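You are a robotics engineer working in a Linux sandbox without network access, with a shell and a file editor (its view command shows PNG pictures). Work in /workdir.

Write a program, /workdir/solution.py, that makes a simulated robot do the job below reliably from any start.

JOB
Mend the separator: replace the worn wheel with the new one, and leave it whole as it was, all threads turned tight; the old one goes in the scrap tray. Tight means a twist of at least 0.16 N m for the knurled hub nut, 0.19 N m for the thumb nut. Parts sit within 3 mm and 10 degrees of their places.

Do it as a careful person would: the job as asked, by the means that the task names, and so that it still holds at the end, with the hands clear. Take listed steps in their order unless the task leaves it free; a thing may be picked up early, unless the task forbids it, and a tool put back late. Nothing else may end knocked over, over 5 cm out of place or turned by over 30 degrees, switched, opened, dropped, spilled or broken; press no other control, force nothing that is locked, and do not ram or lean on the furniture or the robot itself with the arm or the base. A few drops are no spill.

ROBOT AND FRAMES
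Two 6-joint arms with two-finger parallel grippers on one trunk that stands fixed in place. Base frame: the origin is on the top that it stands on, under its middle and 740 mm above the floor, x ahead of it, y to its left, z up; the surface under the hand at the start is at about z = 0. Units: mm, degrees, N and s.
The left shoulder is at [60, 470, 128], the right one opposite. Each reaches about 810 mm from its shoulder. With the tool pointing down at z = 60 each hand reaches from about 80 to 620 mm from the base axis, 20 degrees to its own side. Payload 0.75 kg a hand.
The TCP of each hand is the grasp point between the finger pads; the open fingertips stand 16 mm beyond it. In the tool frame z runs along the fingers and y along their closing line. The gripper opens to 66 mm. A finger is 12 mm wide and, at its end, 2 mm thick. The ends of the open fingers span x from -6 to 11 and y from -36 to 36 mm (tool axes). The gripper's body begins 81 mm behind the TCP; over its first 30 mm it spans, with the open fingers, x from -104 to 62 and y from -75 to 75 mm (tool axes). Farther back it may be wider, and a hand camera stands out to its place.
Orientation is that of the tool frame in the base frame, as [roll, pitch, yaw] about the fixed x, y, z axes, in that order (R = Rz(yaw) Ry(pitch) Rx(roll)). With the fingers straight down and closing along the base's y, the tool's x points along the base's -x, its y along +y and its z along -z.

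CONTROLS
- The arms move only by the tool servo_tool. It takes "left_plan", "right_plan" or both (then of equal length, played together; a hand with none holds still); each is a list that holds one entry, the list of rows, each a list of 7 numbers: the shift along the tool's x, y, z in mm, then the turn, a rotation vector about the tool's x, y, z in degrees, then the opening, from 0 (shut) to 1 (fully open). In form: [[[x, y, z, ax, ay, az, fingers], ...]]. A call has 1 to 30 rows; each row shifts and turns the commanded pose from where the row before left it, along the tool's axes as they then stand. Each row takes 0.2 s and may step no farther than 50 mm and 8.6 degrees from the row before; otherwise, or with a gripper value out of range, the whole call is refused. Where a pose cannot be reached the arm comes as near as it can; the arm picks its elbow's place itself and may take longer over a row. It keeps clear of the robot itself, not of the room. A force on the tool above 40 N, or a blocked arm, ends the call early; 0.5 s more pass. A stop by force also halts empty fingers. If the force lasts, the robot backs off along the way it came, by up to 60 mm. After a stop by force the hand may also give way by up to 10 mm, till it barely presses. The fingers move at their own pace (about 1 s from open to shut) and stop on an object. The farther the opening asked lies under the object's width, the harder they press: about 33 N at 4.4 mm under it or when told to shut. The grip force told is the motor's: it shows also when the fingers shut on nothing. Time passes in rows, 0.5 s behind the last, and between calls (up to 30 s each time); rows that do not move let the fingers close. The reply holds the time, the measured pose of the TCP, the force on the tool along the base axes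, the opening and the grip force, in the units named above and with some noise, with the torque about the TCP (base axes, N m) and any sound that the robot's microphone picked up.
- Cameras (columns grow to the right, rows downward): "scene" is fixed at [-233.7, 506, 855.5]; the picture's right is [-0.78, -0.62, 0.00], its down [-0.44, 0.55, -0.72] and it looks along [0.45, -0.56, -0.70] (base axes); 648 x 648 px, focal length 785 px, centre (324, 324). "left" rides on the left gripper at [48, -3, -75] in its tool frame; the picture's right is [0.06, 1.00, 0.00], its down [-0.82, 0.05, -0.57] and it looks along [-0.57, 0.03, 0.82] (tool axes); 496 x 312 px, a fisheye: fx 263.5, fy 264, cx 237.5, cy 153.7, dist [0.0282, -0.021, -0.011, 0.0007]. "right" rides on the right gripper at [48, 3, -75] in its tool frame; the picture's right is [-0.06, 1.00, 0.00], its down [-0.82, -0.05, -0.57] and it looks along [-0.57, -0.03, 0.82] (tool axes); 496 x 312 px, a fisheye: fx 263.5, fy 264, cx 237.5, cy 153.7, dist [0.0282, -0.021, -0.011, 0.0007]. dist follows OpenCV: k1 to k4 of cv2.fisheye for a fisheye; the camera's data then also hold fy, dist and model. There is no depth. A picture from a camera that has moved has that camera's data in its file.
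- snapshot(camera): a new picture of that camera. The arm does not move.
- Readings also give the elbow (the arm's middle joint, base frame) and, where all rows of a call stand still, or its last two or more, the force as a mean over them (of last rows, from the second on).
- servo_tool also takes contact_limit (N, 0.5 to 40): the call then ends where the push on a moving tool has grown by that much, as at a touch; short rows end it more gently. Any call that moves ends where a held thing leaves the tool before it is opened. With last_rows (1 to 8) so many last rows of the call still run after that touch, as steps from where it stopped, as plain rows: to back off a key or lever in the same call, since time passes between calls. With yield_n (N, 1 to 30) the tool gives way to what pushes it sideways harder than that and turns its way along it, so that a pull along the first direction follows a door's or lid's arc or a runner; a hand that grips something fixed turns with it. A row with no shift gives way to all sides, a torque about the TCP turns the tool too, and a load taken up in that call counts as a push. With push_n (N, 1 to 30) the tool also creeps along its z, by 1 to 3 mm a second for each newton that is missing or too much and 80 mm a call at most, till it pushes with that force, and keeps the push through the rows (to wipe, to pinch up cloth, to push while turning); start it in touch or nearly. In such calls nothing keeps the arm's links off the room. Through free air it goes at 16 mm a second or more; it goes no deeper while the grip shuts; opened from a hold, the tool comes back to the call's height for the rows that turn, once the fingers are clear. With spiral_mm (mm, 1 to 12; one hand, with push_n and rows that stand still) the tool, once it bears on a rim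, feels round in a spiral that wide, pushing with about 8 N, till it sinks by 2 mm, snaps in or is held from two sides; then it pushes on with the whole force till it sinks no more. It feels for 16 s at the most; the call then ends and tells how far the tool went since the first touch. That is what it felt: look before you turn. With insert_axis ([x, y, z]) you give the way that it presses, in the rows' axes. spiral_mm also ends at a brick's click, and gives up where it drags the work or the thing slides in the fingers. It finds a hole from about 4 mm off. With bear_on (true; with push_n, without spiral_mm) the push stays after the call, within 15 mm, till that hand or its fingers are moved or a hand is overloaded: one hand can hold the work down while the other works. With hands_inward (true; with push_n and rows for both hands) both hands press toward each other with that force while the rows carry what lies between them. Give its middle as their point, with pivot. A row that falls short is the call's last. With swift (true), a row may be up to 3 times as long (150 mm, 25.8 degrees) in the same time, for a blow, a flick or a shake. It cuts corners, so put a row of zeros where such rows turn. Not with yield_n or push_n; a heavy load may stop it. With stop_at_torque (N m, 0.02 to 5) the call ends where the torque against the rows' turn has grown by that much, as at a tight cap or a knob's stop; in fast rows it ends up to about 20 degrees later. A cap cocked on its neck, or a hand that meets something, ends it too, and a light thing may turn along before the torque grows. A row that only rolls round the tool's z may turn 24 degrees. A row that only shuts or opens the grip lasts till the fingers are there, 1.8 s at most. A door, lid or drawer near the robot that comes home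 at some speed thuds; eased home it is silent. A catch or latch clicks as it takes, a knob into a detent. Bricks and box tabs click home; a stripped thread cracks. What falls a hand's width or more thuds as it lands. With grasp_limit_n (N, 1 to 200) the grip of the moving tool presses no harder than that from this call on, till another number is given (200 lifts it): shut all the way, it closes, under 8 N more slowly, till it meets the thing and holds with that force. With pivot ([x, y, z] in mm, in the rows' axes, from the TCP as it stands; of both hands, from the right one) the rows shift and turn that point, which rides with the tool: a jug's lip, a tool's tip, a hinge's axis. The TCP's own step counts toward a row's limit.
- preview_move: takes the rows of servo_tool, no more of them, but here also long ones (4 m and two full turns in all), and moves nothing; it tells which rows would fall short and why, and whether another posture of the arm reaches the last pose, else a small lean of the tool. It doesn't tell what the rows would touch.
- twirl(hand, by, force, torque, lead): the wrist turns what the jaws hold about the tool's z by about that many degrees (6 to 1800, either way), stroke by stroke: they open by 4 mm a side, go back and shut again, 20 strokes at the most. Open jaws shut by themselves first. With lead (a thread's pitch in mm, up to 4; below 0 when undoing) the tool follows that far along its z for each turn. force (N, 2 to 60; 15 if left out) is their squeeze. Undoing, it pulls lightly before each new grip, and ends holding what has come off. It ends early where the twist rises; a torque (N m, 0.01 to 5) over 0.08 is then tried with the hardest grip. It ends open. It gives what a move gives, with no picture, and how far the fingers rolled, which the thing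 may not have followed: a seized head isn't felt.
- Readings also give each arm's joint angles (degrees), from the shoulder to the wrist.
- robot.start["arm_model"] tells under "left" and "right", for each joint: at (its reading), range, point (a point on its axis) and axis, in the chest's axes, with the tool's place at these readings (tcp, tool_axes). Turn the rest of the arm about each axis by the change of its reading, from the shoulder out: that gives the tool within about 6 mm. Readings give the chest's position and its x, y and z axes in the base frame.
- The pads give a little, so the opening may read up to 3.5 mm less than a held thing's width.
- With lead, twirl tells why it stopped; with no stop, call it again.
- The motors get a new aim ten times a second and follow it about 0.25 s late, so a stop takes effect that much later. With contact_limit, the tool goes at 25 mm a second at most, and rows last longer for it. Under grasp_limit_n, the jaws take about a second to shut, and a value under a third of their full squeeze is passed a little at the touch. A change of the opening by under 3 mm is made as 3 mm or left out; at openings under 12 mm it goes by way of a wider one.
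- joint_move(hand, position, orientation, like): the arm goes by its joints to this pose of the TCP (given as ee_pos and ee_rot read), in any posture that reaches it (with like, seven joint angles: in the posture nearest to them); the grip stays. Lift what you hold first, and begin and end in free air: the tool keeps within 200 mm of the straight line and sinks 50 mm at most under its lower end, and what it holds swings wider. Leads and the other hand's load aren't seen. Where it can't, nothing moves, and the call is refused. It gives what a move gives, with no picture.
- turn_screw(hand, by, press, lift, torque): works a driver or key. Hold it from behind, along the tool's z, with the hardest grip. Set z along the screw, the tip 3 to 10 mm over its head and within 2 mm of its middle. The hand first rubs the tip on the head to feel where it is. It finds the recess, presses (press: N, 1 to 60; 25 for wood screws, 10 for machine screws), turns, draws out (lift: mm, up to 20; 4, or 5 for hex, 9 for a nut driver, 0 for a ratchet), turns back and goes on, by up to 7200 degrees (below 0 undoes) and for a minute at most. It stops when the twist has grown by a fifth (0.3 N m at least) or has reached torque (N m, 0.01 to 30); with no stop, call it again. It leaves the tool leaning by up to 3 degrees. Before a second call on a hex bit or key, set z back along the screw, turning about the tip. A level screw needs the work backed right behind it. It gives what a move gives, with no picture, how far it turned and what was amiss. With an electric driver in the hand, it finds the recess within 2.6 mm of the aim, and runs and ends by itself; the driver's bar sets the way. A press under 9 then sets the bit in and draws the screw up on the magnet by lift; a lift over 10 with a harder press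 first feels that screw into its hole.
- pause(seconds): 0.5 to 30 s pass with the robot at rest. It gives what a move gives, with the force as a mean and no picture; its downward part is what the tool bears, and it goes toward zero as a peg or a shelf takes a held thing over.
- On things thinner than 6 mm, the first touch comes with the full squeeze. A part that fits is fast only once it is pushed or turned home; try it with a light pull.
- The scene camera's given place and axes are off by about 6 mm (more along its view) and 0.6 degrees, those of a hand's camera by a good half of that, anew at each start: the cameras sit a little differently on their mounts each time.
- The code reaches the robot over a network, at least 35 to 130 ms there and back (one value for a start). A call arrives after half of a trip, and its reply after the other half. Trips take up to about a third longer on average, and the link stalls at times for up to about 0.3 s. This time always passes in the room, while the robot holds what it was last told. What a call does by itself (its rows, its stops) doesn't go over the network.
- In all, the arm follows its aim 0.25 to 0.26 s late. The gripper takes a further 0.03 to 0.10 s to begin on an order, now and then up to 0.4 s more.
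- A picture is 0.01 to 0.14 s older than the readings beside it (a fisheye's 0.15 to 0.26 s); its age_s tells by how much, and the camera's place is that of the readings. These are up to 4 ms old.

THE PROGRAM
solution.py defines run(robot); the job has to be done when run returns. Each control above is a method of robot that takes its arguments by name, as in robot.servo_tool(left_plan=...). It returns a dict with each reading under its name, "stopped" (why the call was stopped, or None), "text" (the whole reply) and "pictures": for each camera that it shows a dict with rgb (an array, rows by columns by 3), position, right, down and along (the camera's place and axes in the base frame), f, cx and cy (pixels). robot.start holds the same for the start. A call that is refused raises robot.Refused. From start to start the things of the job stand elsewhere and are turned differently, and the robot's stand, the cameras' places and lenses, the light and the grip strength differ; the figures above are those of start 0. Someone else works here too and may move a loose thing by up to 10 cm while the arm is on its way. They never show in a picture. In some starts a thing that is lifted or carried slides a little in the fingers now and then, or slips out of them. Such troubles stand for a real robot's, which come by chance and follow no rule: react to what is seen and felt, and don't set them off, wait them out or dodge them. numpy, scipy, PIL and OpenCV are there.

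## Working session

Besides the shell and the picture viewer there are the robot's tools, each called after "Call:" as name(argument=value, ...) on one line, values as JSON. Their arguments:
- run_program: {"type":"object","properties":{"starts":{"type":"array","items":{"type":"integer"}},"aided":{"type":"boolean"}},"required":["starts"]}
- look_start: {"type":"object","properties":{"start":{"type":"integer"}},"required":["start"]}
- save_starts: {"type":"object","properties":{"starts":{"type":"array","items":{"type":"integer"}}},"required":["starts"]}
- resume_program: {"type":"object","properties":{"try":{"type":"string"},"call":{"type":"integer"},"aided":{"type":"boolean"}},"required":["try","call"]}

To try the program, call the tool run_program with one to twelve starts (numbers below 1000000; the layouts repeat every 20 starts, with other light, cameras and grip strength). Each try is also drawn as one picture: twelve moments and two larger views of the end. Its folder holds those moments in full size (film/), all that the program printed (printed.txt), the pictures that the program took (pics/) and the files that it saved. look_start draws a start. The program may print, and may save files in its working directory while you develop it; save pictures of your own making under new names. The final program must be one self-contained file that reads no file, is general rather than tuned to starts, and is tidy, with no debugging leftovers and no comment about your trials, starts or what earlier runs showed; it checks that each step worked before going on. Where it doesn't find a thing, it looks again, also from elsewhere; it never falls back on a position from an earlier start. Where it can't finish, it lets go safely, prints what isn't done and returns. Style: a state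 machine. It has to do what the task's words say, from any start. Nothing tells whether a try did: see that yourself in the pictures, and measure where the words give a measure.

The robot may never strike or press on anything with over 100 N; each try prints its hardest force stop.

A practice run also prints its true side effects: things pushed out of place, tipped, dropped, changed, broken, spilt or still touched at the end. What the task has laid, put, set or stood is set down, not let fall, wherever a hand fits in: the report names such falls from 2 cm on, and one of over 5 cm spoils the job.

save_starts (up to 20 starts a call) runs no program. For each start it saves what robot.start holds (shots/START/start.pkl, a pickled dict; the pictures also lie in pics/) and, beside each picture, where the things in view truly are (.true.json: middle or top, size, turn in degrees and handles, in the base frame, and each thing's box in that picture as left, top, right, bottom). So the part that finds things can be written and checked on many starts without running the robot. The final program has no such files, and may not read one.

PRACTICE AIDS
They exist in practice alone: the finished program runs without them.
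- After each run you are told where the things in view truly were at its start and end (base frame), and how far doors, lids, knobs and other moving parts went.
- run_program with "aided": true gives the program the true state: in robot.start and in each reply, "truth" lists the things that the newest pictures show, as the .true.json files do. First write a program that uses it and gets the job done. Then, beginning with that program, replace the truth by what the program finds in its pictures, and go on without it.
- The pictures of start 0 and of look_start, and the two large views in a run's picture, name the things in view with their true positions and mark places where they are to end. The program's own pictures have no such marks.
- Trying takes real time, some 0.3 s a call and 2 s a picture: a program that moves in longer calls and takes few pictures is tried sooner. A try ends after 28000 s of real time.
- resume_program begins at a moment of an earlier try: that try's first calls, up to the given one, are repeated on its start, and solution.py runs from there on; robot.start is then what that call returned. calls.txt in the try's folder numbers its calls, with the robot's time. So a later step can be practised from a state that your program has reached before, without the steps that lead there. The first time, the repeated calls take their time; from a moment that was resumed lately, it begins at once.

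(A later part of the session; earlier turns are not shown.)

```bash
cd /workdir && awk '/== fetch \[new wheel/,0' runs/011_start4/printed.txt | cut -c1-170 | head -175
```

```text
== fetch [new wheel] call 263 t 491
   sight right new wheel -> [311.7,-174.2,-0.8,-85.1] T[315.,-177.]z0y-176t0 sup 0.82 d[0.6,-0.1,-0.5,0.2,-0.4,-2.2] | sup 0.81 d[0.,0.,-0.1,0.,-0.1,-0.]
   lower [268] tcp [314.2,-172.9,27.9] w -2 op 42.0 F [0.3,0.7,2.1] Mz 0.04 err [0.8,-0.6,-0.3,0.1,-0.4,-0.3]
   settle [272] err [0.3,-0.3,0.2,-0.,-0.1,0.4]
   shut [273] tcp [313.5,-172.3,28.6] w -2 op 29.4 F [1.3,2.6,-0.1] Mz 0.01 sq 32.7
== park [new wheel] call 274 t 509
   grip [0.4,0.3] off [1.9,-0.,29.4] at [226.2,-63.2,18.1,-177.5] T[230.,-65.]z18y92t1 sup 0.68 d[0.7,-0.7,-0.5,-0.8,-1.1,-0.] | sup 0.62 d[0.5,-0.6,-0.,-0.2,-0.2,-0.1]
   lower [277] tcp [228.5,-59.9,29.5] w -113 op 29.4 F [0.5,-0.3,1.5] Mz 0.01 load [227.3,-58.6,0.1] STOP err [3.3,0.2,9.1,-0.1,-0.5,-0.3]
   sight right new wheel -> [227.2,-59.1,-0.5,-178.1] T[231.,-61.]z0y91t0 sup 0.80 d[1.3,-0.5,-0.5,-0.6,-0.3,0.1] | sup 0.81 d[0.,-0.,-0.1,-0.1,-0.1,0.1]
== fetch [new wheel] call 280 t 518
   sight left new wheel -> [226.3,-60.2,-1.9,-178.5] T[231.,-61.]z0y91t0 sup 0.76 d[-0.9,-1.1,-1.2,-0.6,0.2,-0.4] | sup 0.77 d[-0.,-0.,-0.1,-0.2,0.1,-0.1]
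   lower [286] tcp [226.2,-63.9,26.9] w -46 op 42.0 F [1.7,-2.9,5.4] Mz -0.02 err [1.1,-1.5,-0.2,-0.5,-0.3,0.1]
   settle [290] err [-0.1,0.7,-0.1,0.1,0.1,-0.]
   shut [291] tcp [225.,-61.7,27.] w -46 op 28.5 F [1.3,-1.9,0.2] Mz -0.03 sq 32.9
== put_on [new wheel] call 292 t 542
   grip [0.,0.7] off [1.8,0.,29.] at [323.5,61.2,106.3,-6.5] T[329.,59.]z107y-96t1 sup 0.76 d[0.,0.1,-0.1,0.7,-0.7,-0.6] | sup 0.76 d[0.,0.1,-0.1,0.5,-0.5,-0.6]
   settle [302] err [-0.,-1.6,-0.7,-0.3,-0.,0.1]
   lower [304] tcp [325.6,60.4,120.7] w 124 op 27.3 F [-0.3,1.8,-3.3] Mz 0.04 load [324.9,58.,91.8] STOP err [0.8,-2.8,44.7,-1.,-0.4,0.]
   [305 servo_tool] stopped in row 2 (left hand): it sank and bears again, or is held from two sides; the commanded pose is now the measured one
   spiral [305] tcp [325.6,63.1,78.] w 124 op 27.3 F [-0.8,0.8,0.6] Mz -0.04 load [324.3,61.6,49.] STOP
   lower [306] tcp [325.4,63.2,77.6] w 124 op 27.3 F [0.,-1.2,4.7] Mz 0.02 load [324.5,61.2,48.7] err [0.6,-0.1,1.6,-0.1,0.,0.1]
== check_seated [new wheel] call 308 t 576
   seated new wheel -> -1.0397941821020709 T[330.,60.]z50y-90t0 sup 0.82 d[0.7,-0.1,-1.,0.,0.2,-0.3]
== fetch [spacer collar] call 309 t 576
   sight left spacer collar -> [205.2,220.8,-1.2,-0.] T[212.,220.]z0y-90t0 sup 0.94 d[0.3,0.,-0.6,-0.1,-0.3,-0.]
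   lower [313] tcp [209.3,218.1,17.6] w 59 op 37.5 F [0.2,-0.7,1.3] Mz 0.00 err [1.6,-2.7,-0.2,-0.5,-0.3,-0.]
   settle [319] err [0.2,-1.1,-0.3,-0.5,-0.1,0.3]
   shut [320] tcp [206.9,219.3,18.1] w 60 op 23.7 F [-1.,0.1,0.5] Mz 0.00 sq 33.1
== put_on [spacer collar] call 321 t 592
   grip [0.2,0.2] off [1.9,0.1,18.8] at [321.4,61.3,104.6,0.] T[328.,60.]z105y-90t1 sup 0.75 d[-0.7,-0.,1.8,-1.1,-2.6,-0.1] | sup 0.65 d[-0.2,0.1,0.5,-0.1,-0.1,-0.]
   settle [330] err [0.2,-0.4,-0.1,-0.1,-0.,0.1]
   lower [331] tcp [326.1,60.3,113.1] w 57 op 23.7 F [-2.3,3.6,-1.8] Mz -0.01 load [324.2,60.3,94.3] STOP err [0.4,-0.9,25.3,-0.3,-0.1,0.1]
   [332 servo_tool] stopped in row 2 (left hand): it sank and bears again, or is held from two sides; the commanded pose is now the measured one
   spiral [332] tcp [325.8,61.7,90.4] w 57 op 23.7 F [0.1,-0.3,2.6] Mz 0.01 load [324.,61.6,71.6] STOP
   lower [333] tcp [326.,61.8,90.4] w 57 op 23.7 F [-0.6,3.6,2.2] Mz 0.03 load [324.2,61.9,71.6] err [0.3,0.7,2.6,-0.3,-0.3,0.]
== check_seated [spacer collar] call 335 t 616
   seated spacer collar -> 2.072572772385186 T[330.,60.]z72y-90t0 sup 0.63 d[-0.7,0.3,2.1,0.1,-0.9,0.]
== fetch [hub nut] call 336 t 616
   sight left hub nut -> [260.3,197.1,-1.1,117.4] T[267.,196.]z0y178t0 sup 0.92 d[-0.3,0.5,-0.6,-0.,0.,0.]
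   lower [340] tcp [260.8,196.4,19.8] w 156 op 41.7 F [-0.5,-0.5,1.] Mz 0.01 err [0.6,-1.3,-0.1,-0.5,-0.2,0.3]
   settle [342] err [-0.2,-0.3,0.1,-0.,0.2,0.]
   shut [343] tcp [260.5,196.6,20.4] w 156 op 28.2 F [-0.2,0.4,-0.8] Mz 0.01 sq 32.3
== put_on [hub nut] call 344 t 630
   grip [1.,0.7] off [-0.3,0.1,22.] at [327.6,61.7,105.8,122.8] T[334.,60.]z104y-177t2 sup 0.88 d[0.1,-0.6,-0.7,-2.6,-0.8,0.] | sup 0.85 d[-0.1,-0.3,-0.4,-0.6,-0.2,0.]
   settle [353] err [0.1,-0.2,0.1,-0.1,-0.,0.1]
   lower [354] tcp [324.3,60.7,113.7] w 165 op 28.2 F [-0.1,-1.2,-0.6] Mz 0.00 load [324.1,61.2,91.7] STOP err [0.2,-0.1,4.2,-0.1,-0.1,0.1]
   [355 servo_tool] the left tool went since the first touch: [0.0, -0.1, -0.5]
   spiral [355] tcp [324.5,60.5,112.6] w 164 op 28.2 F [-1.7,2.7,11.] Mz 0.04 load [324.2,61.,90.7]
   lower [356] tcp [324.4,60.6,112.7] w 165 op 28.2 F [-0.5,1.6,-2.9] Mz -0.03 load [324.2,61.1,90.8] STOP err [0.3,-0.2,3.3,-0.1,-0.1,0.5]
== start_thread [hub nut] call 356 t 661
   nudge [0,0,-3] [357] tcp [324.5,60.5,112.7] w 165 op 28.2 F [-1.,1.9,0.5] Mz -0.03 load [324.1,61.2,90.8]
   roll -330 [358] tcp [324.8,60.5,112.3] w -164 op 28.2 F [-0.1,0.2,1.4] Mz 0.05 load [324.2,61.2,90.3]
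   nudge [0,0,2] [359] tcp [324.8,60.6,112.3] w -165 op 28.2 F [0.7,0.3,-1.2] Mz 0.05 load [324.2,61.3,90.3]
   nudge [0.,0.,4.5] [360] tcp [324.7,60.6,112.3] w -165 op 28.2 F [0.6,0.,-7.7] Mz 0.03 load [324.1,61.3,90.3]
   nudge [0.,0.,2.] [361] tcp [324.7,60.5,112.3] w -165 op 28.2 F [1.2,-1.3,-9.3] Mz 0.02 load [324.1,61.3,90.3]
   nudge [0.,0.,2.] [362] tcp [324.7,60.5,112.4] w -165 op 28.2 F [1.5,-1.6,-10.7] Mz 0.05 load [324.1,61.3,90.5]
   nudge [0.,0.,-8.5] [363] tcp [324.8,60.5,112.3] w -165 op 28.2 F [0.4,-0.4,2.8] Mz 0.07 load [324.2,61.3,90.4]
== screw_down [hub nut] call 363 t 671
   shut [368] tcp [323.9,61.7,110.7] w 164 op 28.5 F [2.,-4.3,-0.2] Mz 0.04 sq 11.7
   roll -330 [369] tcp [323.8,61.7,109.6] w -165 op 28.5 F [3.3,-4.2,0.2] Mz 0.07
   shut [374] tcp [324.4,61.,109.3] w 164 op 28.5 F [-2.,2.9,-0.3] Mz 0.04 sq 11.6
   roll -330 [375] tcp [324.5,61.1,108.3] w -165 op 28.5 F [-1.5,0.2,1.5] Mz 0.08
   shut [380] tcp [323.6,63.,107.3] w 164 op 28.5 F [1.6,-3.7,0.8] Mz 0.01 sq 12.9
   roll -330 [381] tcp [323.2,62.3,106.7] w -165 op 28.5 F [2.7,-3.2,-0.4] Mz 0.09
   shut [387] tcp [324.3,61.2,106.1] w 164 op 28.5 F [0.4,-1.1,0.] Mz -0.03 sq 11.6
   roll -330 [388] tcp [324.3,61.1,105.4] w -165 op 28.5 F [2.7,-3.2,-0.1] Mz 0.07
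   shut [391] tcp [323.5,63.2,104.4] w 165 op 28.8 F [0.8,-1.4,0.5] Mz 0.01 sq 12.1
   roll -330 [392] tcp [323.,62.6,103.9] w -165 op 28.8 F [1.4,-0.5,-0.1] Mz 0.07
   shut [395] tcp [323.9,62.3,104.9] w 165 op 28.5 F [1.9,-1.5,-2.7] Mz 0.02 sq 12.0
   roll -330 [396] tcp [324.1,61.9,104.5] w -6 op 28.8 F [0.,1.5,0.6] Mz -0.27 STOP
   shut [402] tcp [323.9,61.9,104.9] w -5 op 28.2 F [-2.3,2.1,-0.1] Mz 0.02 sq 33.2
   roll -8 [403] tcp [323.9,62.1,105.] w -13 op 28.2 F [-1.5,0.5,0.1] Mz 0.33
== check_seated [hub nut] call 406 t 754
   seated hub nut -> 0.22007281032004755 T[330.,60.]z83y-176t0 sup 0.91 d[0.2,0.,0.2,0.,0.5,-0.]
== fetch [wheel guard] call 407 t 754
   sight left wheel guard -> [145.4,42.5,-1.,45.2] T[151.,43.]z0y-45t0 sup 1.00 d[-0.,-0.4,-0.1,-0.,-0.3,0.]
   lower [411] tcp [146.3,44.7,29.4] w 124 op 29.1 F [0.2,0.,1.] Mz -0.01 err [-0.8,0.3,-1.2,-0.4,0.1,0.1]
   settle [417] err [0.9,1.2,-0.3,0.3,-0.3,-0.1]
   shut [418] tcp [148.4,46.2,29.9] w 123 op 16.2 F [-0.5,2.7,1.9] Mz -0.07 sq 32.6
== put_on [wheel guard] call 419 t 772
   grip [0.7,0.3] off [4.7,0.,30.8] at [325.2,61.2,141.2,0.7] T[332.,59.]z140y-90t1 sup 0.74 d[0.3,0.4,0.2,-0.6,1.,0.1] | sup 0.79 d[0.4,0.,-0.,-0.3,0.2,0.2]
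   settle [425] err [-0.1,-0.4,-0.2,-0.4,-0.2,0.1]
   lower [427] tcp [328.2,60.9,160.] w 57 op 16.2 F [-1.7,3.6,-1.8] Mz 0.00 load [323.6,61.1,129.1] STOP err [-0.2,-0.2,20.1,-0.,0.1,0.1]
   [428 servo_tool] the left tool went since the first touch: [0.6, 1.9, -2.4]
   spiral [428] tcp [329.8,62.4,141.3] w 56 op 16.5 F [-7.4,3.1,9.4] Mz -0.01 load [324.9,62.2,110.5]
   lower [429] tcp [329.7,62.1,141.1] w 56 op 16.5 F [-9.,4.5,13.9] Mz -0.04 load [324.9,62.3,110.3] err [1.3,0.9,1.3,0.,0.4,-0.4]
== check_seated [wheel guard] call 431 t 806
   seated wheel guard -> 0.8243718167501868 T[330.,61.]z112y-90t0 sup 0.86 d[-0.4,1.1,0.8,0.,-0.3,0.5]
== fetch [right thumb nut] call 432 t 806
   sight left right thumb nut -> [203.2,158.2,-0.7,164.7] T[210.,99.]z0y-139t0 T[209.,157.]z0y-138t0 sup 0.87 d[0.3,-0.2,-0.4,0.1,0.,-0.]
   lower [437] tcp [202.9,156.8,18.6] w -130 op 37.5 F [0.1,-0.3,1.] Mz -0.03 err [0.2,-1.5,-3.2,-0.1,-0.4,-0.3]
   settle [440] err [-0.5,0.1,0.2,-0.,0.1,0.2]
   shut [441] tcp [201.6,158.,21.9] w -130 op 24.9 F [0.,1.,0.1] Mz 0.00 sq 32.5
== put_on [right thumb nut] call 442 t 823
   grip [0.,0.5] off [1.6,-0.,22.5] at [322.8,10.1,140.8,104.6] T[210.,99.]z0y-139t0 T[329.,9.]z140y162t1 sup 0.93 d[-0.,-0.2,0.2,-1.4,0.3,-0.] | sup 0.93 d[0.,0.,0.1,-0.
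   settle [450] err [-0.4,-0.1,-0.3,-0.1,0.3,-0.1]
   lower [452] tcp [323.4,11.3,148.6] w 165 op 24.9 F [-2.1,3.3,-1.3] Mz 0.02 load [324.,9.8,126.1] STOP err [-0.3,0.6,6.1,-0.3,-0.2,-0.1]
   [453 servo_tool] stopped in row 2 (left hand): it sank and bears again, or is held from two sides; the commanded pose is now the measured one
   spiral [453] tcp [324.5,8.8,146.5] w 165 op 24.9 F [-0.1,-1.,1.1] Mz 0.00 load [324.9,7.5,124.] STOP
   lower [454] tcp [323.6,10.2,149.2] w 165 op 24.9 F [-1.7,4.4,-0.6] Mz 0.00 load [324.2,8.7,126.7] STOP err [-0.1,-0.5,6.7,-0.4,-0.1,-0.]
== start_thread [right thumb nut] call 454 t 852
   nudge [0,0,-3] [455] tcp [323.9,9.6,148.6] w 165 op 24.9 F [-1.6,2.2,-0.3] Mz -0.04 load [324.5,8.1,126.1]
   roll -330 [456] tcp [324.6,8.9,146.3] w -164 op 24.9 F [0.4,-0.2,2.4] Mz 0.04 load [325.8,7.9,123.8]
   nudge [0,0,2] [457] tcp [324.6,8.8,146.3] w -165 op 24.9 F [0.5,-0.6,1.6] Mz 0.03 load [325.9,7.8,123.8]
   nudge [0.,0.,4.5] [458] tcp [323.8,10.3,150.8] w -165 op 24.9 F [-2.2,4.,-1.8] Mz 0.01 load [325.,9.3,128.4]
start_thread: the right thumb nut hasn't taken its thread
== recover [right thumb nut] call 458 t 859
== park [right thumb nut] call 459 t 861
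   grip [0.7,3.8] off [-0.2,-0.,21.8] at [203.7,160.9,16.6,-89.6] T[210.,99.]z0y-139t0 T[210.,160.]z15y-29t7 sup 0.87 d[0.,-1.8,0.7,-4.2,0.4,-0.]
   lower [462] tcp [204.8,163.5,21.5] w -25 op 24.9 F [-0.6,-0.5,3.5] Mz -0.01 load [204.5,164.3,-0.3] STOP err [1.,3.4,8.7,-1.1,0.8,0.]
   sight left right thumb nut -> [204.8,163.9,-0.1,-89.8] T[210.,99.]z0y-139t0 T[211.,163.]z0y-30t0 sup 0.96 d[0.3,-0.4,-0.1,-0.,0.,-0.]
== fetch [right thumb nut] call 465 t 872
   sight left right thumb nut -> [204.7,164.,-0.5,-89.8] T[210.,99.]z0y-139t0 T[211.,163.]z0y-30t0 sup 0.94 d[-0.1,0.1,-0.4,0.,-0.,0.]
   lower [469] tcp [204.7,162.5,19.9] w -25 op 36.9 F [0.6,-0.2,1.6] Mz -0.03 err [-0.1,-0.9,-2.1,-0.3,-0.,-0.2]
   settle [471] err [-0.2,0.6,0.1,0.1,0.,0.2]
   shut [472] tcp [204.9,162.4,23.3] w -25 op 24.9 F [0.8,-0.2,-0.4] Mz 0.01 sq 33.4
== put_on [right thumb nut] call 473 t 880
   grip [1.2,0.4] off [0.8,0.,23.7] at [323.8,10.7,141.8,104.7] T[210.,99.]z0y-139t0 T[330.,9.]z141y165t1 sup 0.93 d[-0.1,0.3,0.7,-1.7,-0.5,0.] | sup 0.92 d[-0.3,0.9,0.1,
   settle [482] err [-0.2,1.8,-0.7,0.5,0.1,0.1]
   lower [483] tcp [324.2,10.1,147.2] w 165 op 24.9 F [2.1,-1.7,3.6] Mz 0.01 load [324.3,9.4,123.6] err [0.1,0.2,3.6,-0.1,0.1,0.1]
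== start_thread [right thumb nut] call 483 t 896
   nudge [0,0,-3] [484] tcp [324.2,10.2,147.2] w 165 op 24.9 F [2.8,-0.9,5.8] Mz 0.04 load [324.3,9.4,123.5]
   roll -330 [485] tcp [323.8,10.,146.] w -164 op 24.9 F [2.4,-3.4,2.6] Mz 0.04 load [324.3,9.3,122.4]
   nudge [0,0,2] [486] tcp [323.8,10.,146.] w -165 op 24.9 F [0.6,-1.7,-2.5] Mz 0.03 load [324.3,9.2,122.3]
   nudge [0.,0.,4.5] [487] tcp [323.8,10.,146.] w -165 op 24.9 F [0.6,-0.7,-8.9] Mz 0.03 load [324.3,9.3,122.4]
   nudge [0.,0.,2.] [488] tcp [323.8,10.,146.1] w -165 op 24.9 F [0.7,-0.1,-10.1] Mz 0.03 load [324.2,9.5,122.4]
   nudge [0.,0.,-6.5] [489] tcp [323.9,9.9,146.] w -165 op 24.9 F [2.1,-3.8,3.9] Mz 0.02 load [324.3,9.3,122.3]
== screw_down [right thumb nut] call 489 t 905
   shut [494] tcp [323.9,11.4,143.6] w 164 op 25.2 F [0.1,-0.5,0.1] Mz 0.04 sq 12.5
   roll -330 [495] tcp [323.3,10.6,143.2] w -165 op 25.2 F [0.8,-2.7,-0.7] Mz 0.04
   shut [499] tcp [324.3,10.4,142.] w 164 op 25.2 F [-1.6,0.5,1.5] Mz 0.00 sq 12.5
   roll -330 [500] tcp [323.8,10.,141.] w -165 op 25.2 F [-2.6,1.7,-0.9] Mz 0.05
   shut [507] tcp [324.7,7.,143.] w 164 op 24.9 F [-2.,-0.1,5.5] Mz 0.06 sq 12.8
   roll -330 [508] tcp [325.3,8.3,142.] w -166 op 24.6 F [-4.7,8.5,0.5] Mz 0.06
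   shut [515] tcp [323.8,11.1,137.8] w 164 op 24.9 F [-0.3,0.2,2.] Mz 0.02 sq 11.5
   roll -330 [516] tcp [323.5,10.5,136.8] w -165 op 24.6 F [-1.7,1.,0.1] Mz 0.02
   shut [523] tcp [324.1,10.,138.9] w 164 op 24.6 F [2.2,-3.5,0.7] Mz -0.01 sq 13.1
   roll -330 [524] tcp [324.,9.7,137.7] w -165 op 24.6 F [0.3,0.3,0.1] Mz 0.06
   shut [531] tcp [324.4,9.5,140.6] w 164 op 24.6 F [-1.6,1.2,-0.5] Mz 0.05 sq 12.4
   roll -330 [532] tcp [324.9,11.1,140.] w -46 op 24.9 F [-0.2,2.2,-0.1] Mz -0.28 STOP
   shut [535] tcp [324.6,9.6,138.4] w 60 op 24.6 F [-0.8,1.1,0.] Mz -0.02 sq 33.0
   roll -8 [536] tcp [324.7,9.5,138.4] w 53 op 24.6 F [1.9,-4.,1.2] Mz 0.39
   roll -2 [538] tcp [324.5,9.6,138.4] w 51 op 24.6 F [-0.3,-0.3,-0.8] Mz 0.35
   roll -4 [540] tcp [324.6,9.5,138.4] w 47 op 24.9 F [3.,-4.1,1.8] Mz 0.32
   roll -2 [541] tcp [324.5,9.5,138.4] w 45 op 24.9 F [0.5,-2.8,0.3] Mz 0.32
   roll -2 [542] tcp [324.4,9.5,138.5] w 42 op 24.9 F [0.,-1.6,0.3] Mz 0.32
   roll -2 [543] tcp [324.4,9.5,138.5] w 39 op 24.9 F [0.3,-2.,0.] Mz 0.25
   roll -3 [544] tcp [324.4,9.5,138.5] w 37 op 24.6 F [1.2,-1.9,0.8] Mz 0.27
   roll -2 [545] tcp [324.3,9.6,138.5] w 34 op 24.6 F [0.2,-2.8,-0.2] Mz 0.18
   roll -6 [546] tcp [324.4,9.5,138.5] w 28 op 24.0 F [0.8,-2.3,-0.1] Mz 0.32
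   roll -2 [547] tcp [324.3,9.5,138.5] w 26 op 24.0 F [0.4,-1.9,0.9] Mz 0.37
   roll -2 [549] tcp [324.1,9.6,138.5] w 24 op 24.3 F [0.4,-2.4,1.3] Mz 0.38
   roll -4 [551] tcp [324.1,9.6,138.5] w 20 op 24.3 F [-0.5,-2.2,1.6] Mz 0.47
   roll -2 [553] tcp [323.8,9.9,138.5] w 18 op 24.3 F [-2.5,1.5,-0.8] Mz 0.42
== check_seated [right thumb nut] call 556 t 1015
   seated right thumb nut -> -0.21662612913860357 T[210.,99.]z0y-139t0 T[330.,8.]z117y128t0 sup 0.97 d[0.,0.1,-0.2,-0.8,-0.4,-0.]
== fetch [left thumb nut] call 557 t 1015
   sight left left thumb nut -> [205.,99.9,-0.5,157.8] T[210.,99.]z0y-139t0 T[330.,8.]z117y128t0 sup 0.86 d[0.1,0.4,-0.5,0.1,0.,-0.]
   lower [562] tcp [203.4,101.5,18.3] w -133 op 37.5 F [0.1,0.6,0.2] Mz 0.00 err [-1.1,1.4,-3.7,0.2,0.2,0.1]
   settle [565] err [0.5,0.1,0.5,0.,-0.3,-0.3]
   shut [566] tcp [204.9,100.3,22.7] w -134 op 24.9 F [0.5,-1.,-0.9] Mz 0.00 sq 33.2
== put_on [left thumb nut] call 567 t 1033
   grip [0.5,0.3] off [0.1,0.1,23.] at [321.9,114.,141.9,111.1] T[328.,113.]z142y174t1 T[330.,8.]z117y128t0 sup 0.97 d[-0.1,-0.2,0.4,-0.8,0.2,-0.] | sup 0.95 d[-0.1,0.1,0
   settle [577] err [-0.7,1.3,0.1,0.4,0.3,-0.]
   lower [579] tcp [323.9,113.,146.2] w 165 op 24.9 F [1.9,-2.,-4.4] Mz -0.03 load [323.9,113.1,123.2] STOP err [0.4,-0.3,3.2,0.2,0.,0.5]
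== start_thread [left thumb nut] call 579 t 1056
   nudge [0,0,-3] [580] tcp [323.7,113.2,146.7] w 165 op 24.9 F [0.7,0.1,0.5] Mz -0.06 load [323.6,113.3,123.7]
   roll -330 [581] tcp [324.,113.1,145.9] w -164 op 24.6 F [1.8,-3.2,-0.6] Mz 0.07 load [323.9,113.3,122.9]
   nudge [0,0,2] [582] tcp [324.,113.2,145.9] w -165 op 24.6 F [0.3,-0.7,-1.9] Mz 0.07 load [323.9,113.4,122.9]
   nudge [0.,0.,4.5] [583] tcp [323.9,113.2,146.1] w -165 op 24.6 F [3.4,-3.4,-9.5] Mz -0.01 load [323.8,113.4,123.1]
   nudge [0.,0.,2.] [584] tcp [323.9,113.1,146.1] w -165 op 24.6 F [3.3,-3.7,-10.8] Mz 0.01 load [323.8,113.3,123.1]
   nudge [0.,0.,-6.5] [585] tcp [323.9,113.1,146.] w -165 op 24.6 F [2.5,-2.2,-1.2] Mz -0.03 load [323.8,113.3,123.]
== screw_down [left thumb nut] call 585 t 1065
   shut [592] tcp [323.9,113.5,145.] w 164 op 25.2 F [-1.5,2.8,-0.2] Mz 0.06 sq 11.5
   roll -330 [593] tcp [323.8,113.2,144.3] w -166 op 24.9 F [-1.7,2.3,0.9] Mz 0.09
```

```bash
cd /workdir && wc -l src/* dev/*.py && ls runs
```

```text
    13 src/a_head.py
   104 src/b_geom.py
   122 src/c_shape.py
   123 src/d_parts.py
   222 src/e_vision.py
   283 src/f_arm.py
   302 src/g_bench.py
   431 src/h_job.py
    17 dev/base0.py
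     8 dev/build.py
    38 dev/bundle0.py
     8 dev/ed.py
   138 dev/edge0.py
    85 dev/finger0.py
    29 dev/hooks.py
    41 dev/kin0.py
  1629 dev/lib.py
    14 dev/mont.py
    37 dev/off.py
    66 dev/trace.py
    42 dev/util.py
    46 dev/x1.py
    42 dev/x2.py
    57 dev/x3.py
    37 dev/x_common.py
  3934 total
002_start0
003_start0
003_start3
003_start5
004_start0
004_start3
005_start0
006_start0
007_start0
008_start0
009_start0
010_start0
010_start15
010_start4
011_start0
011_start1
011_start11
011_start15
011_start4
011_start7
```

```bash
cd /workdir && cat src/a_head.py src/b_geom.py src/c_shape.py src/d_parts.py
```

```text
"""Mend the screw separator: take it apart, change the wheel, and build it up again.

The hand cameras do all the measuring. Edge models of the separator, of its parts and of the
robot's own fingers are fitted to their pictures; the same fits calibrate each arm's joints and
camera mount. Units are mm, degrees, N and s; a pose is a 4 x 4 matrix.
"""
from functools import cached_property
from itertools import chain

import cv2
import numpy as np
from scipy.spatial.transform import Rotation


# ---------------------------------------------------------------------------------- geometry

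def rot(turn):
    """Rotation matrix of a rotation vector."""
    return cv2.Rodrigues(np.radians(np.asarray(turn, float)))[0]


def rotvec(matrix):
    return Rotation.from_matrix(matrix[:3, :3]).as_rotvec(degrees=True)


def pose(place=(0, 0, 0), turn=(0, 0, 0)):
    matrix = np.eye(4)
    matrix[:3, :3] = rot(turn)
    matrix[:3, 3] = place
    return matrix


def upright(place, yaw=0.0):
    return pose(place, (0, 0, yaw))


def hand_down(place, yaw=0.0):
    """Tool pose with the fingers straight down; at yaw 0 its camera looks ahead of the robot."""
    return upright(place, yaw) @ np.diag([-1.0, 1.0, -1.0, 1.0])


def inverse(matrix):
    out = np.eye(4)
    out[:3, :3] = matrix[:3, :3].T
    out[:3, 3] = -matrix[:3, :3].T @ matrix[:3, 3]
    return out


def carry(matrix, points):
    return np.asarray(points, float) @ matrix[:3, :3].T + matrix[:3, 3]


def shifted(matrix, shift=(0, 0, 0), turn=(0, 0, 0)):
    """The pose moved along, and turned in place about, the axes of the frame it is given in."""
    out = matrix.copy()
    out[:3, :3] = rot(turn) @ matrix[:3, :3]
    out[:3, 3] += shift
    return out


def difference(to, start):
    """Shift and turn that lead from one pose to another, for `shifted`."""
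    return np.r_[to[:3, 3] - start[:3, 3], rotvec(to[:3, :3] @ start[:3, :3].T)]


def wrap(angle, period=360.0):
    return (angle + period / 2) % period - period / 2


def yaw_of(matrix):
    """Turn about the vertical, of an upright thing or of a hand that points down."""
    return float(np.degrees(np.arctan2(-matrix[0, 1], matrix[1, 1])))


def lean_of(matrix):
    return float(np.degrees(np.arccos(np.clip(matrix[2, 2], -1, 1))))


def norm(vector):
    return np.linalg.norm(vector, axis=-1)


def unit(vector):
    return vector / (norm(vector)[..., None] + 1e-12)


class Lens:
    """Pinhole or fisheye projection; `error` is focal length in percent and centre in pixels."""

    def __init__(self, data, error=(0.0, 0.0, 0.0)):
        self.focal = np.array([data["f"], data.get("fy", data["f"])]) * (1 + error[0] / 100)
        self.centre = np.array([data["cx"] + error[1], data["cy"] + error[2]])
        self.bend = data["dist"] if data.get("model") == "fisheye" else None

    def _stretch(self, angle):
        square, k = angle * angle, self.bend
        return 1 + square * (k[0] + square * (k[1] + square * (k[2] + square * k[3])))

    def project(self, points):
        if self.bend is None:
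            return points[..., :2] / np.maximum(points[..., 2:], 1.0) * self.focal + self.centre
        radius = np.hypot(points[..., 0], points[..., 1]) + 1e-9
        angle = np.minimum(np.arctan2(radius, points[..., 2]), 1.4)
        scale = angle * self._stretch(angle) / radius
        return points[..., :2] * scale[..., None] * self.focal + self.centre

    def rays(self, pixels):
        flat = (np.asarray(pixels, float) - self.centre) / self.focal
        if self.bend is None:
            return unit(np.concatenate([flat, np.ones_like(flat[..., :1])], -1))
        radius = norm(flat) + 1e-9
        angle = radius
        for _ in range(6):
            angle = radius / self._stretch(angle)
        side = flat * (np.sin(angle) / radius)[..., None]
        return np.concatenate([side, np.cos(angle)[..., None]], -1)


# ------------------------------------------------------------------------------- edge models

GREY, RED, WARM, COLD = range(4)            # picture channels in which an edge is sought
ANY, FAR, NEAR = 0, -1, 1                   # on which side of a thing an edge counts
DARK, BLACK, EITHER = (GREY, -1), (RED, -1), (GREY, 0)
AMBER, BLUE, DULL = (WARM, 1), (COLD, 1), (WARM, -1)


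class Shape:
    """A rigid thing: points on its edges, and solids that hide what lies behind them.

    An edge's `look` is a channel and whether its inner side is higher (1) or lower (-1) in it.
    """

    def __init__(self):
        self.edges = np.zeros((0, 13))      # point, tangent, outward, channel, sign, side, weight
        self.walls = []                     # upright cylinders, whose outline depends on the eye
        self.drums = []
        self.boxes = []

    @staticmethod
    def _rows(points, tangents, outward, look, side, weight):
        rows = np.empty((len(points), 13))
        rows[:, 0:3], rows[:, 3:6], rows[:, 6:9] = points, tangents, outward
        rows[:, 9:] = (*look, side, weight)
        return rows

    @classmethod
    def _straight(cls, start, end, outward, look, side, weight, step):
        start, end = np.array(start, float), np.array(end, float)
        count = max(2, int(norm(end - start) / step))
        points = start + np.outer((np.arange(count) + 1) / (count + 1), end - start)
        return cls._rows(points, unit(end - start), outward, look, side, weight)

    def line(self, start, end, outward, look, side=ANY, weight=1.0, step=4.0):
        rows = self._straight(start, end, outward, look, side, weight, step)
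        self.edges = np.vstack([self.edges, rows])
        return self

    def rim(self, radius, z, look, side=ANY, at=(0, 0), weight=1.0):
        count = int(np.clip(3 * radius + 6, 12, 64))
        angle = (np.arange(count) + 0.5) * 2 * np.pi / count
        outward = np.stack([np.cos(angle), np.sin(angle), 0 * angle], 1)
        rows = self._rows(np.r_[at, z] + radius * outward, np.cross((0, 0, 1), outward), outward,
                          look, side, weight)
        self.edges = np.vstack([self.edges, rows])
        return self

    def frame(self, half_x, half_y, z, look, side=ANY, weight=1.0, corner=0.0):
        for s in (1, -1):
            x, y, cut = s * half_x, s * half_y, s * corner
            self.line((x, cut - y, z), (x, y - cut, z), (s, 0, 0), look, side, weight)
            self.line((cut - x, y, z), (x - cut, y, z), (0, s, 0), look, side, weight)
        return self

    def wall(self, radius, low, high, look, at=(0, 0), weight=1.0):
        self.walls.append((np.array(at, float), radius, low, high, look, weight))
        return self

    def drum(self, radius, low, high, at=(0, 0)):
        self.drums.append((*at, radius, low, high))
        return self

    def box(self, low, high):
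        self.boxes.append((np.array(low, float), np.array(high, float)))
        return self

    def outline(self, eye):
        """The edge points that count when the thing is seen from `eye`."""
        facing = ((eye - self.edges[:, :3]) * self.edges[:, 6:9]).sum(1)
        parts = [self.edges[self.edges[:, 11] * facing >= 0]]
        for at, radius, low, high, look, weight in self.walls:
            away = eye[:2] - at
            if norm(away) > 1.6 * radius:
                for s in (1, -1):
                    angle = np.arctan2(away[1], away[0]) + s * np.arccos(radius / norm(away))
                    outward = np.array([np.cos(angle), np.sin(angle), 0])
                    foot = at + radius * outward[:2]
                    parts.append(self._straight((*foot, low), (*foot, high), outward, look, ANY,
                                                weight, 3.5))
        return np.vstack(parts)

    def hides(self, points, eye, grow=-0.4):
        """Which points lie behind this thing's solids, these grown by `grow`."""
        way = eye - points + 1e-9
        hidden = np.zeros(len(points), bool)
        for x, y, radius, low, high in self.drums:
            off = points[:, :2] - (x, y)
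            a, b = (way[:, :2] ** 2).sum(1), (off * way[:, :2]).sum(1)
            root = np.sqrt(np.maximum(b * b - a * ((off ** 2).sum(1) - (radius + grow) ** 2), 0))
            ends = (np.array([[low - grow], [high + grow]]) - points[:, 2]) / way[:, 2]
            enter = np.maximum(np.maximum((-b - root) / a, ends.min(0)), 0)
            hidden |= enter < np.minimum(np.minimum((root - b) / a, ends.max(0)), 1)
        for low, high in self.boxes:
            ends = np.stack([(low - grow - points) / way, (high + grow - points) / way])
            hidden |= np.maximum(ends.min(0).max(1), 0) < np.minimum(ends.max(0).min(1), 1)
        return hidden


    def gap(self, points):
        """The least distance from any of the points to this thing's solids."""
        gaps = [norm(np.maximum(np.maximum(low - points, points - high), 0)) for low, high in self.boxes]
        for x, y, radius, low, high in self.drums:
            beyond = norm(points[:, :2] - (x, y)) - radius, np.maximum(low - points[:, 2], points[:, 2] - high)
            gaps.append(np.hypot(*np.maximum(beyond, 0)))
        return float(np.min(gaps))

    @cached_property
    def radius(self):
        return float(norm(self.corners[:, :2]).max())

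    @cached_property
    def corners(self):
        """Points all round the lower and upper edges of the solids."""
        angle = np.arange(12) * np.pi / 6
        points = [np.c_[x + radius * np.cos(angle), y + radius * np.sin(angle), np.full(12, z)]
                  for x, y, radius, *heights in self.drums for z in heights]
        for low, high in self.boxes:
            counts = np.ceil((high - low) / 14).astype(int) + 1
            points.append(np.stack(np.meshgrid(*map(np.linspace, low, high, counts)), -1).reshape(-1, 3))
        return np.vstack(points)

TIP = 16.0                                  # the fingertips stand this far beyond the TCP
FULL_OPEN = 66.0
# Corners of a finger in the tool frame, with y counted outward from its gripping face.
FINGER_TIP = np.array([(-0.89, -0.1, 16.03), (6.58, -0.06, 16.06)])
FINGER_BACK = np.array([(-24.55, 6.51, -48.64), (-0.89, -0.1, 16.03)])
FINGER_FRONT = np.array([(7.94, -0.16, 20.91), (18.74, 24.22, -34.06)])


def finger_points(points, opening, side):
    return (points + (0, opening / 2, 0)) * (1, side, 1)


def fingers_shape(opening):
    shape = Shape()
    for s in (1, -1):
        shape.line(*finger_points(FINGER_TIP, opening, s), (0, -s, 0), DARK, step=1.2)
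        shape.line(*finger_points(FINGER_BACK, opening, s), (0, -s, 0), DARK, step=3.0)
        shape.line(*finger_points(FINGER_FRONT, opening, s), (0, s, 0), DARK, step=3.0)
    return shape


def hand_points(opening):
    """Points on the underside of the gripper's body, its camera and its fingers (tool frame)."""
    points = [(x, y, -81) for x in np.linspace(-104, 62, 15) for y in np.linspace(-75, 75, 13)]
    points += [(x, y, -62) for x in (36, 54, 72) for y in (-24, -8, 8, 24)]
    for up in range(0, 97, 8):
        thick = 2 + 0.44 * up
        points += [(x, s * (opening / 2 + y), TIP - up) for s in (1, -1) for y in (0, thick / 2, thick)
                   for x in (-1 - 0.3 * up, 3, 7 + 0.22 * up)]
    return np.array(points, float)


# Each thing has its origin in the middle of its underside.

POST = 52.0                                 # the guard's two posts stand this far from the spindle
STUD_TOP, SPINDLE_TOP, PIN_TOP, PLATE_TOP = 126.5, 92.5, 58.5, 50.0
PIN_ARM = 22.0                              # the drive pin stands this far toward the robot
TRAY_FLOOR = 4.0


def base_shape():
    shape = Shape().box((-47.3, -72, 0), (47.3, 72, 49.6)).drum(4, 50, SPINDLE_TOP)
    shape.box((-8, -92, 0), (8, 92, 8)).box((-72, -56, 18), (-47, -44, 32)).box((29, -6, 48), (92, 6, 64))
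    shape.frame(47.3, 72.05, 49.6, EITHER, FAR).frame(47.3, 72.05, 49.6, EITHER, NEAR, 0.6)
    for y in (POST, -POST):
        shape.drum(7, 50, 112, (0, y)).drum(3, 112, STUD_TOP, (0, y))
        shape.wall(6.9, 52, 110, EITHER, (0, y), 0.4)
    return shape


def guard_shape():
    shape = Shape().box((-27.7, -67.8, 0.4), (27.7, 67.8, 5.2)).drum(8.7, 14, 24.1).drum(6.5, 5, 14)
    shape.frame(27.65, 67.8, 5.2, AMBER, FAR).frame(27.65, 67.8, 0.45, AMBER, NEAR)
    return shape.rim(8.67, 24.1, BLACK, FAR).wall(8.67, 14, 24, BLACK)


def thumb_nut_shape():
    shape = Shape().drum(12.3, 4.7, 16).drum(8, 0, 5).wall(12.6, 5, 16, BLACK)
    return shape.rim(12.3, 16, BLACK, FAR).rim(12.3, 4.7, BLACK, NEAR).rim(3.22, 16, DARK, weight=2)


def hub_nut_shape():
    shape = Shape().drum(14.2, 0, 16).rim(4.25, 16, DARK, weight=2.5)
    return shape.rim(14.15, 16, EITHER, NEAR).rim(14.4, 16, EITHER, FAR, weight=0.5)


def collar_shape():
    shape = Shape().drum(12.3, 0, 11).rim(4.38, 11, DARK, weight=2).rim(12.6, 11, BLUE, FAR)
    return shape.rim(12.5, 11, EITHER, NEAR, weight=0.5).rim(12.3, 0, BLUE, NEAR, weight=0.7)


def wheel_shape(worn):
    shape = Shape().drum(27.7, 0, 10).drum(14.8, 10, 22).rim(4.5, 22, DARK, weight=1.5)
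    shape.rim(15.15, 22, EITHER, weight=0.6).rim(27.8 if worn else 28.3, 10, AMBER)
    if not worn:
        shape.rim(2.5, 10, DARK, at=(-PIN_ARM, 0))
        for yaw in np.arange(22.5, 360, 45):
            for s in (1, -1):
                ends = carry(upright((0, 0, 10), yaw), [(23.5, s, 0), (28, s, 0)])
                shape.line(*ends, rot((0, 0, yaw)) @ (0, s, 0), DULL, weight=0.7)
    return shape


def tray_shape():
    shape = Shape().box((-50, -65, 0), (50, 65, TRAY_FLOOR))
    for s in (1, -1):
        shape.box((56 * s - 3, -74, 12), (56 * s + 3, 74, 30)).box((-59, 71 * s - 3, 12), (59, 71 * s + 3, 30))
    return shape.frame(53.3, 68.4, 29.8, DARK, corner=8).frame(58.6, 73.6, 29.8, DARK, weight=0.6, corner=12)


def trunk_shape(shoulders):
    """The robot's camera pole and the feet of its arms."""
    shape = Shape().drum(51, 0, 58).drum(33, 58, 97)
    for z in range(97, 500, 30):
        shape.drum(19, z, z + 30, (-0.3 * (z - 90), 0))
    for x, y, _ in shoulders:
        shape.drum(110, 0, 15, (x, y)).drum(70, 0, 180, (x, y))
    return shape


SEATED, LOOSE, HELD, SCRAPPED, LOST = "seated", "loose", "held", "scrapped", "lost"
ANY_TURN = sorted(range(-165, 181, 15), key=abs)
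WHEEL_TURNS = (-60, 60, -75, 75, -90, 90, -105, 105, -120)      # fingers clear of both posts


class Part:
    """A loose part of the separator, and what is known of its whereabouts."""

    def __init__(self, name, shape, seat, hold, width, turns=ANY_TURN, period=0, pitch=0.0, twist=0.0):
        self.name, self.shape = name, shape
        self.seat = pose(seat)              # its place, in the separator's frame
        self.peg = STUD_TOP if seat[2] > SPINDLE_TOP else SPINDLE_TOP
        self.hold, self.width = hold, width     # the TCP's height over its origin; its width there
        self.turns = turns                  # the hand's yaws on it, the best first
        self.period = period                # the turn after which it looks alike; 0 if round
        self.pitch, self.twist = pitch, twist   # of a nut's thread, and what makes it tight
        self.where, self.pose, self.tight = SEATED, None, False

    def grasp(self, placed, yaw, above=0.0):
        """The tool's pose on it: a nut lies near the wrist's axis, all else amid the pads."""
        tool = hand_down(placed[:3, 3] + (0, 0, self.hold + above), yaw)
        return tool @ pose((-0.6 if self.pitch else -2.5, 0, 0))
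```

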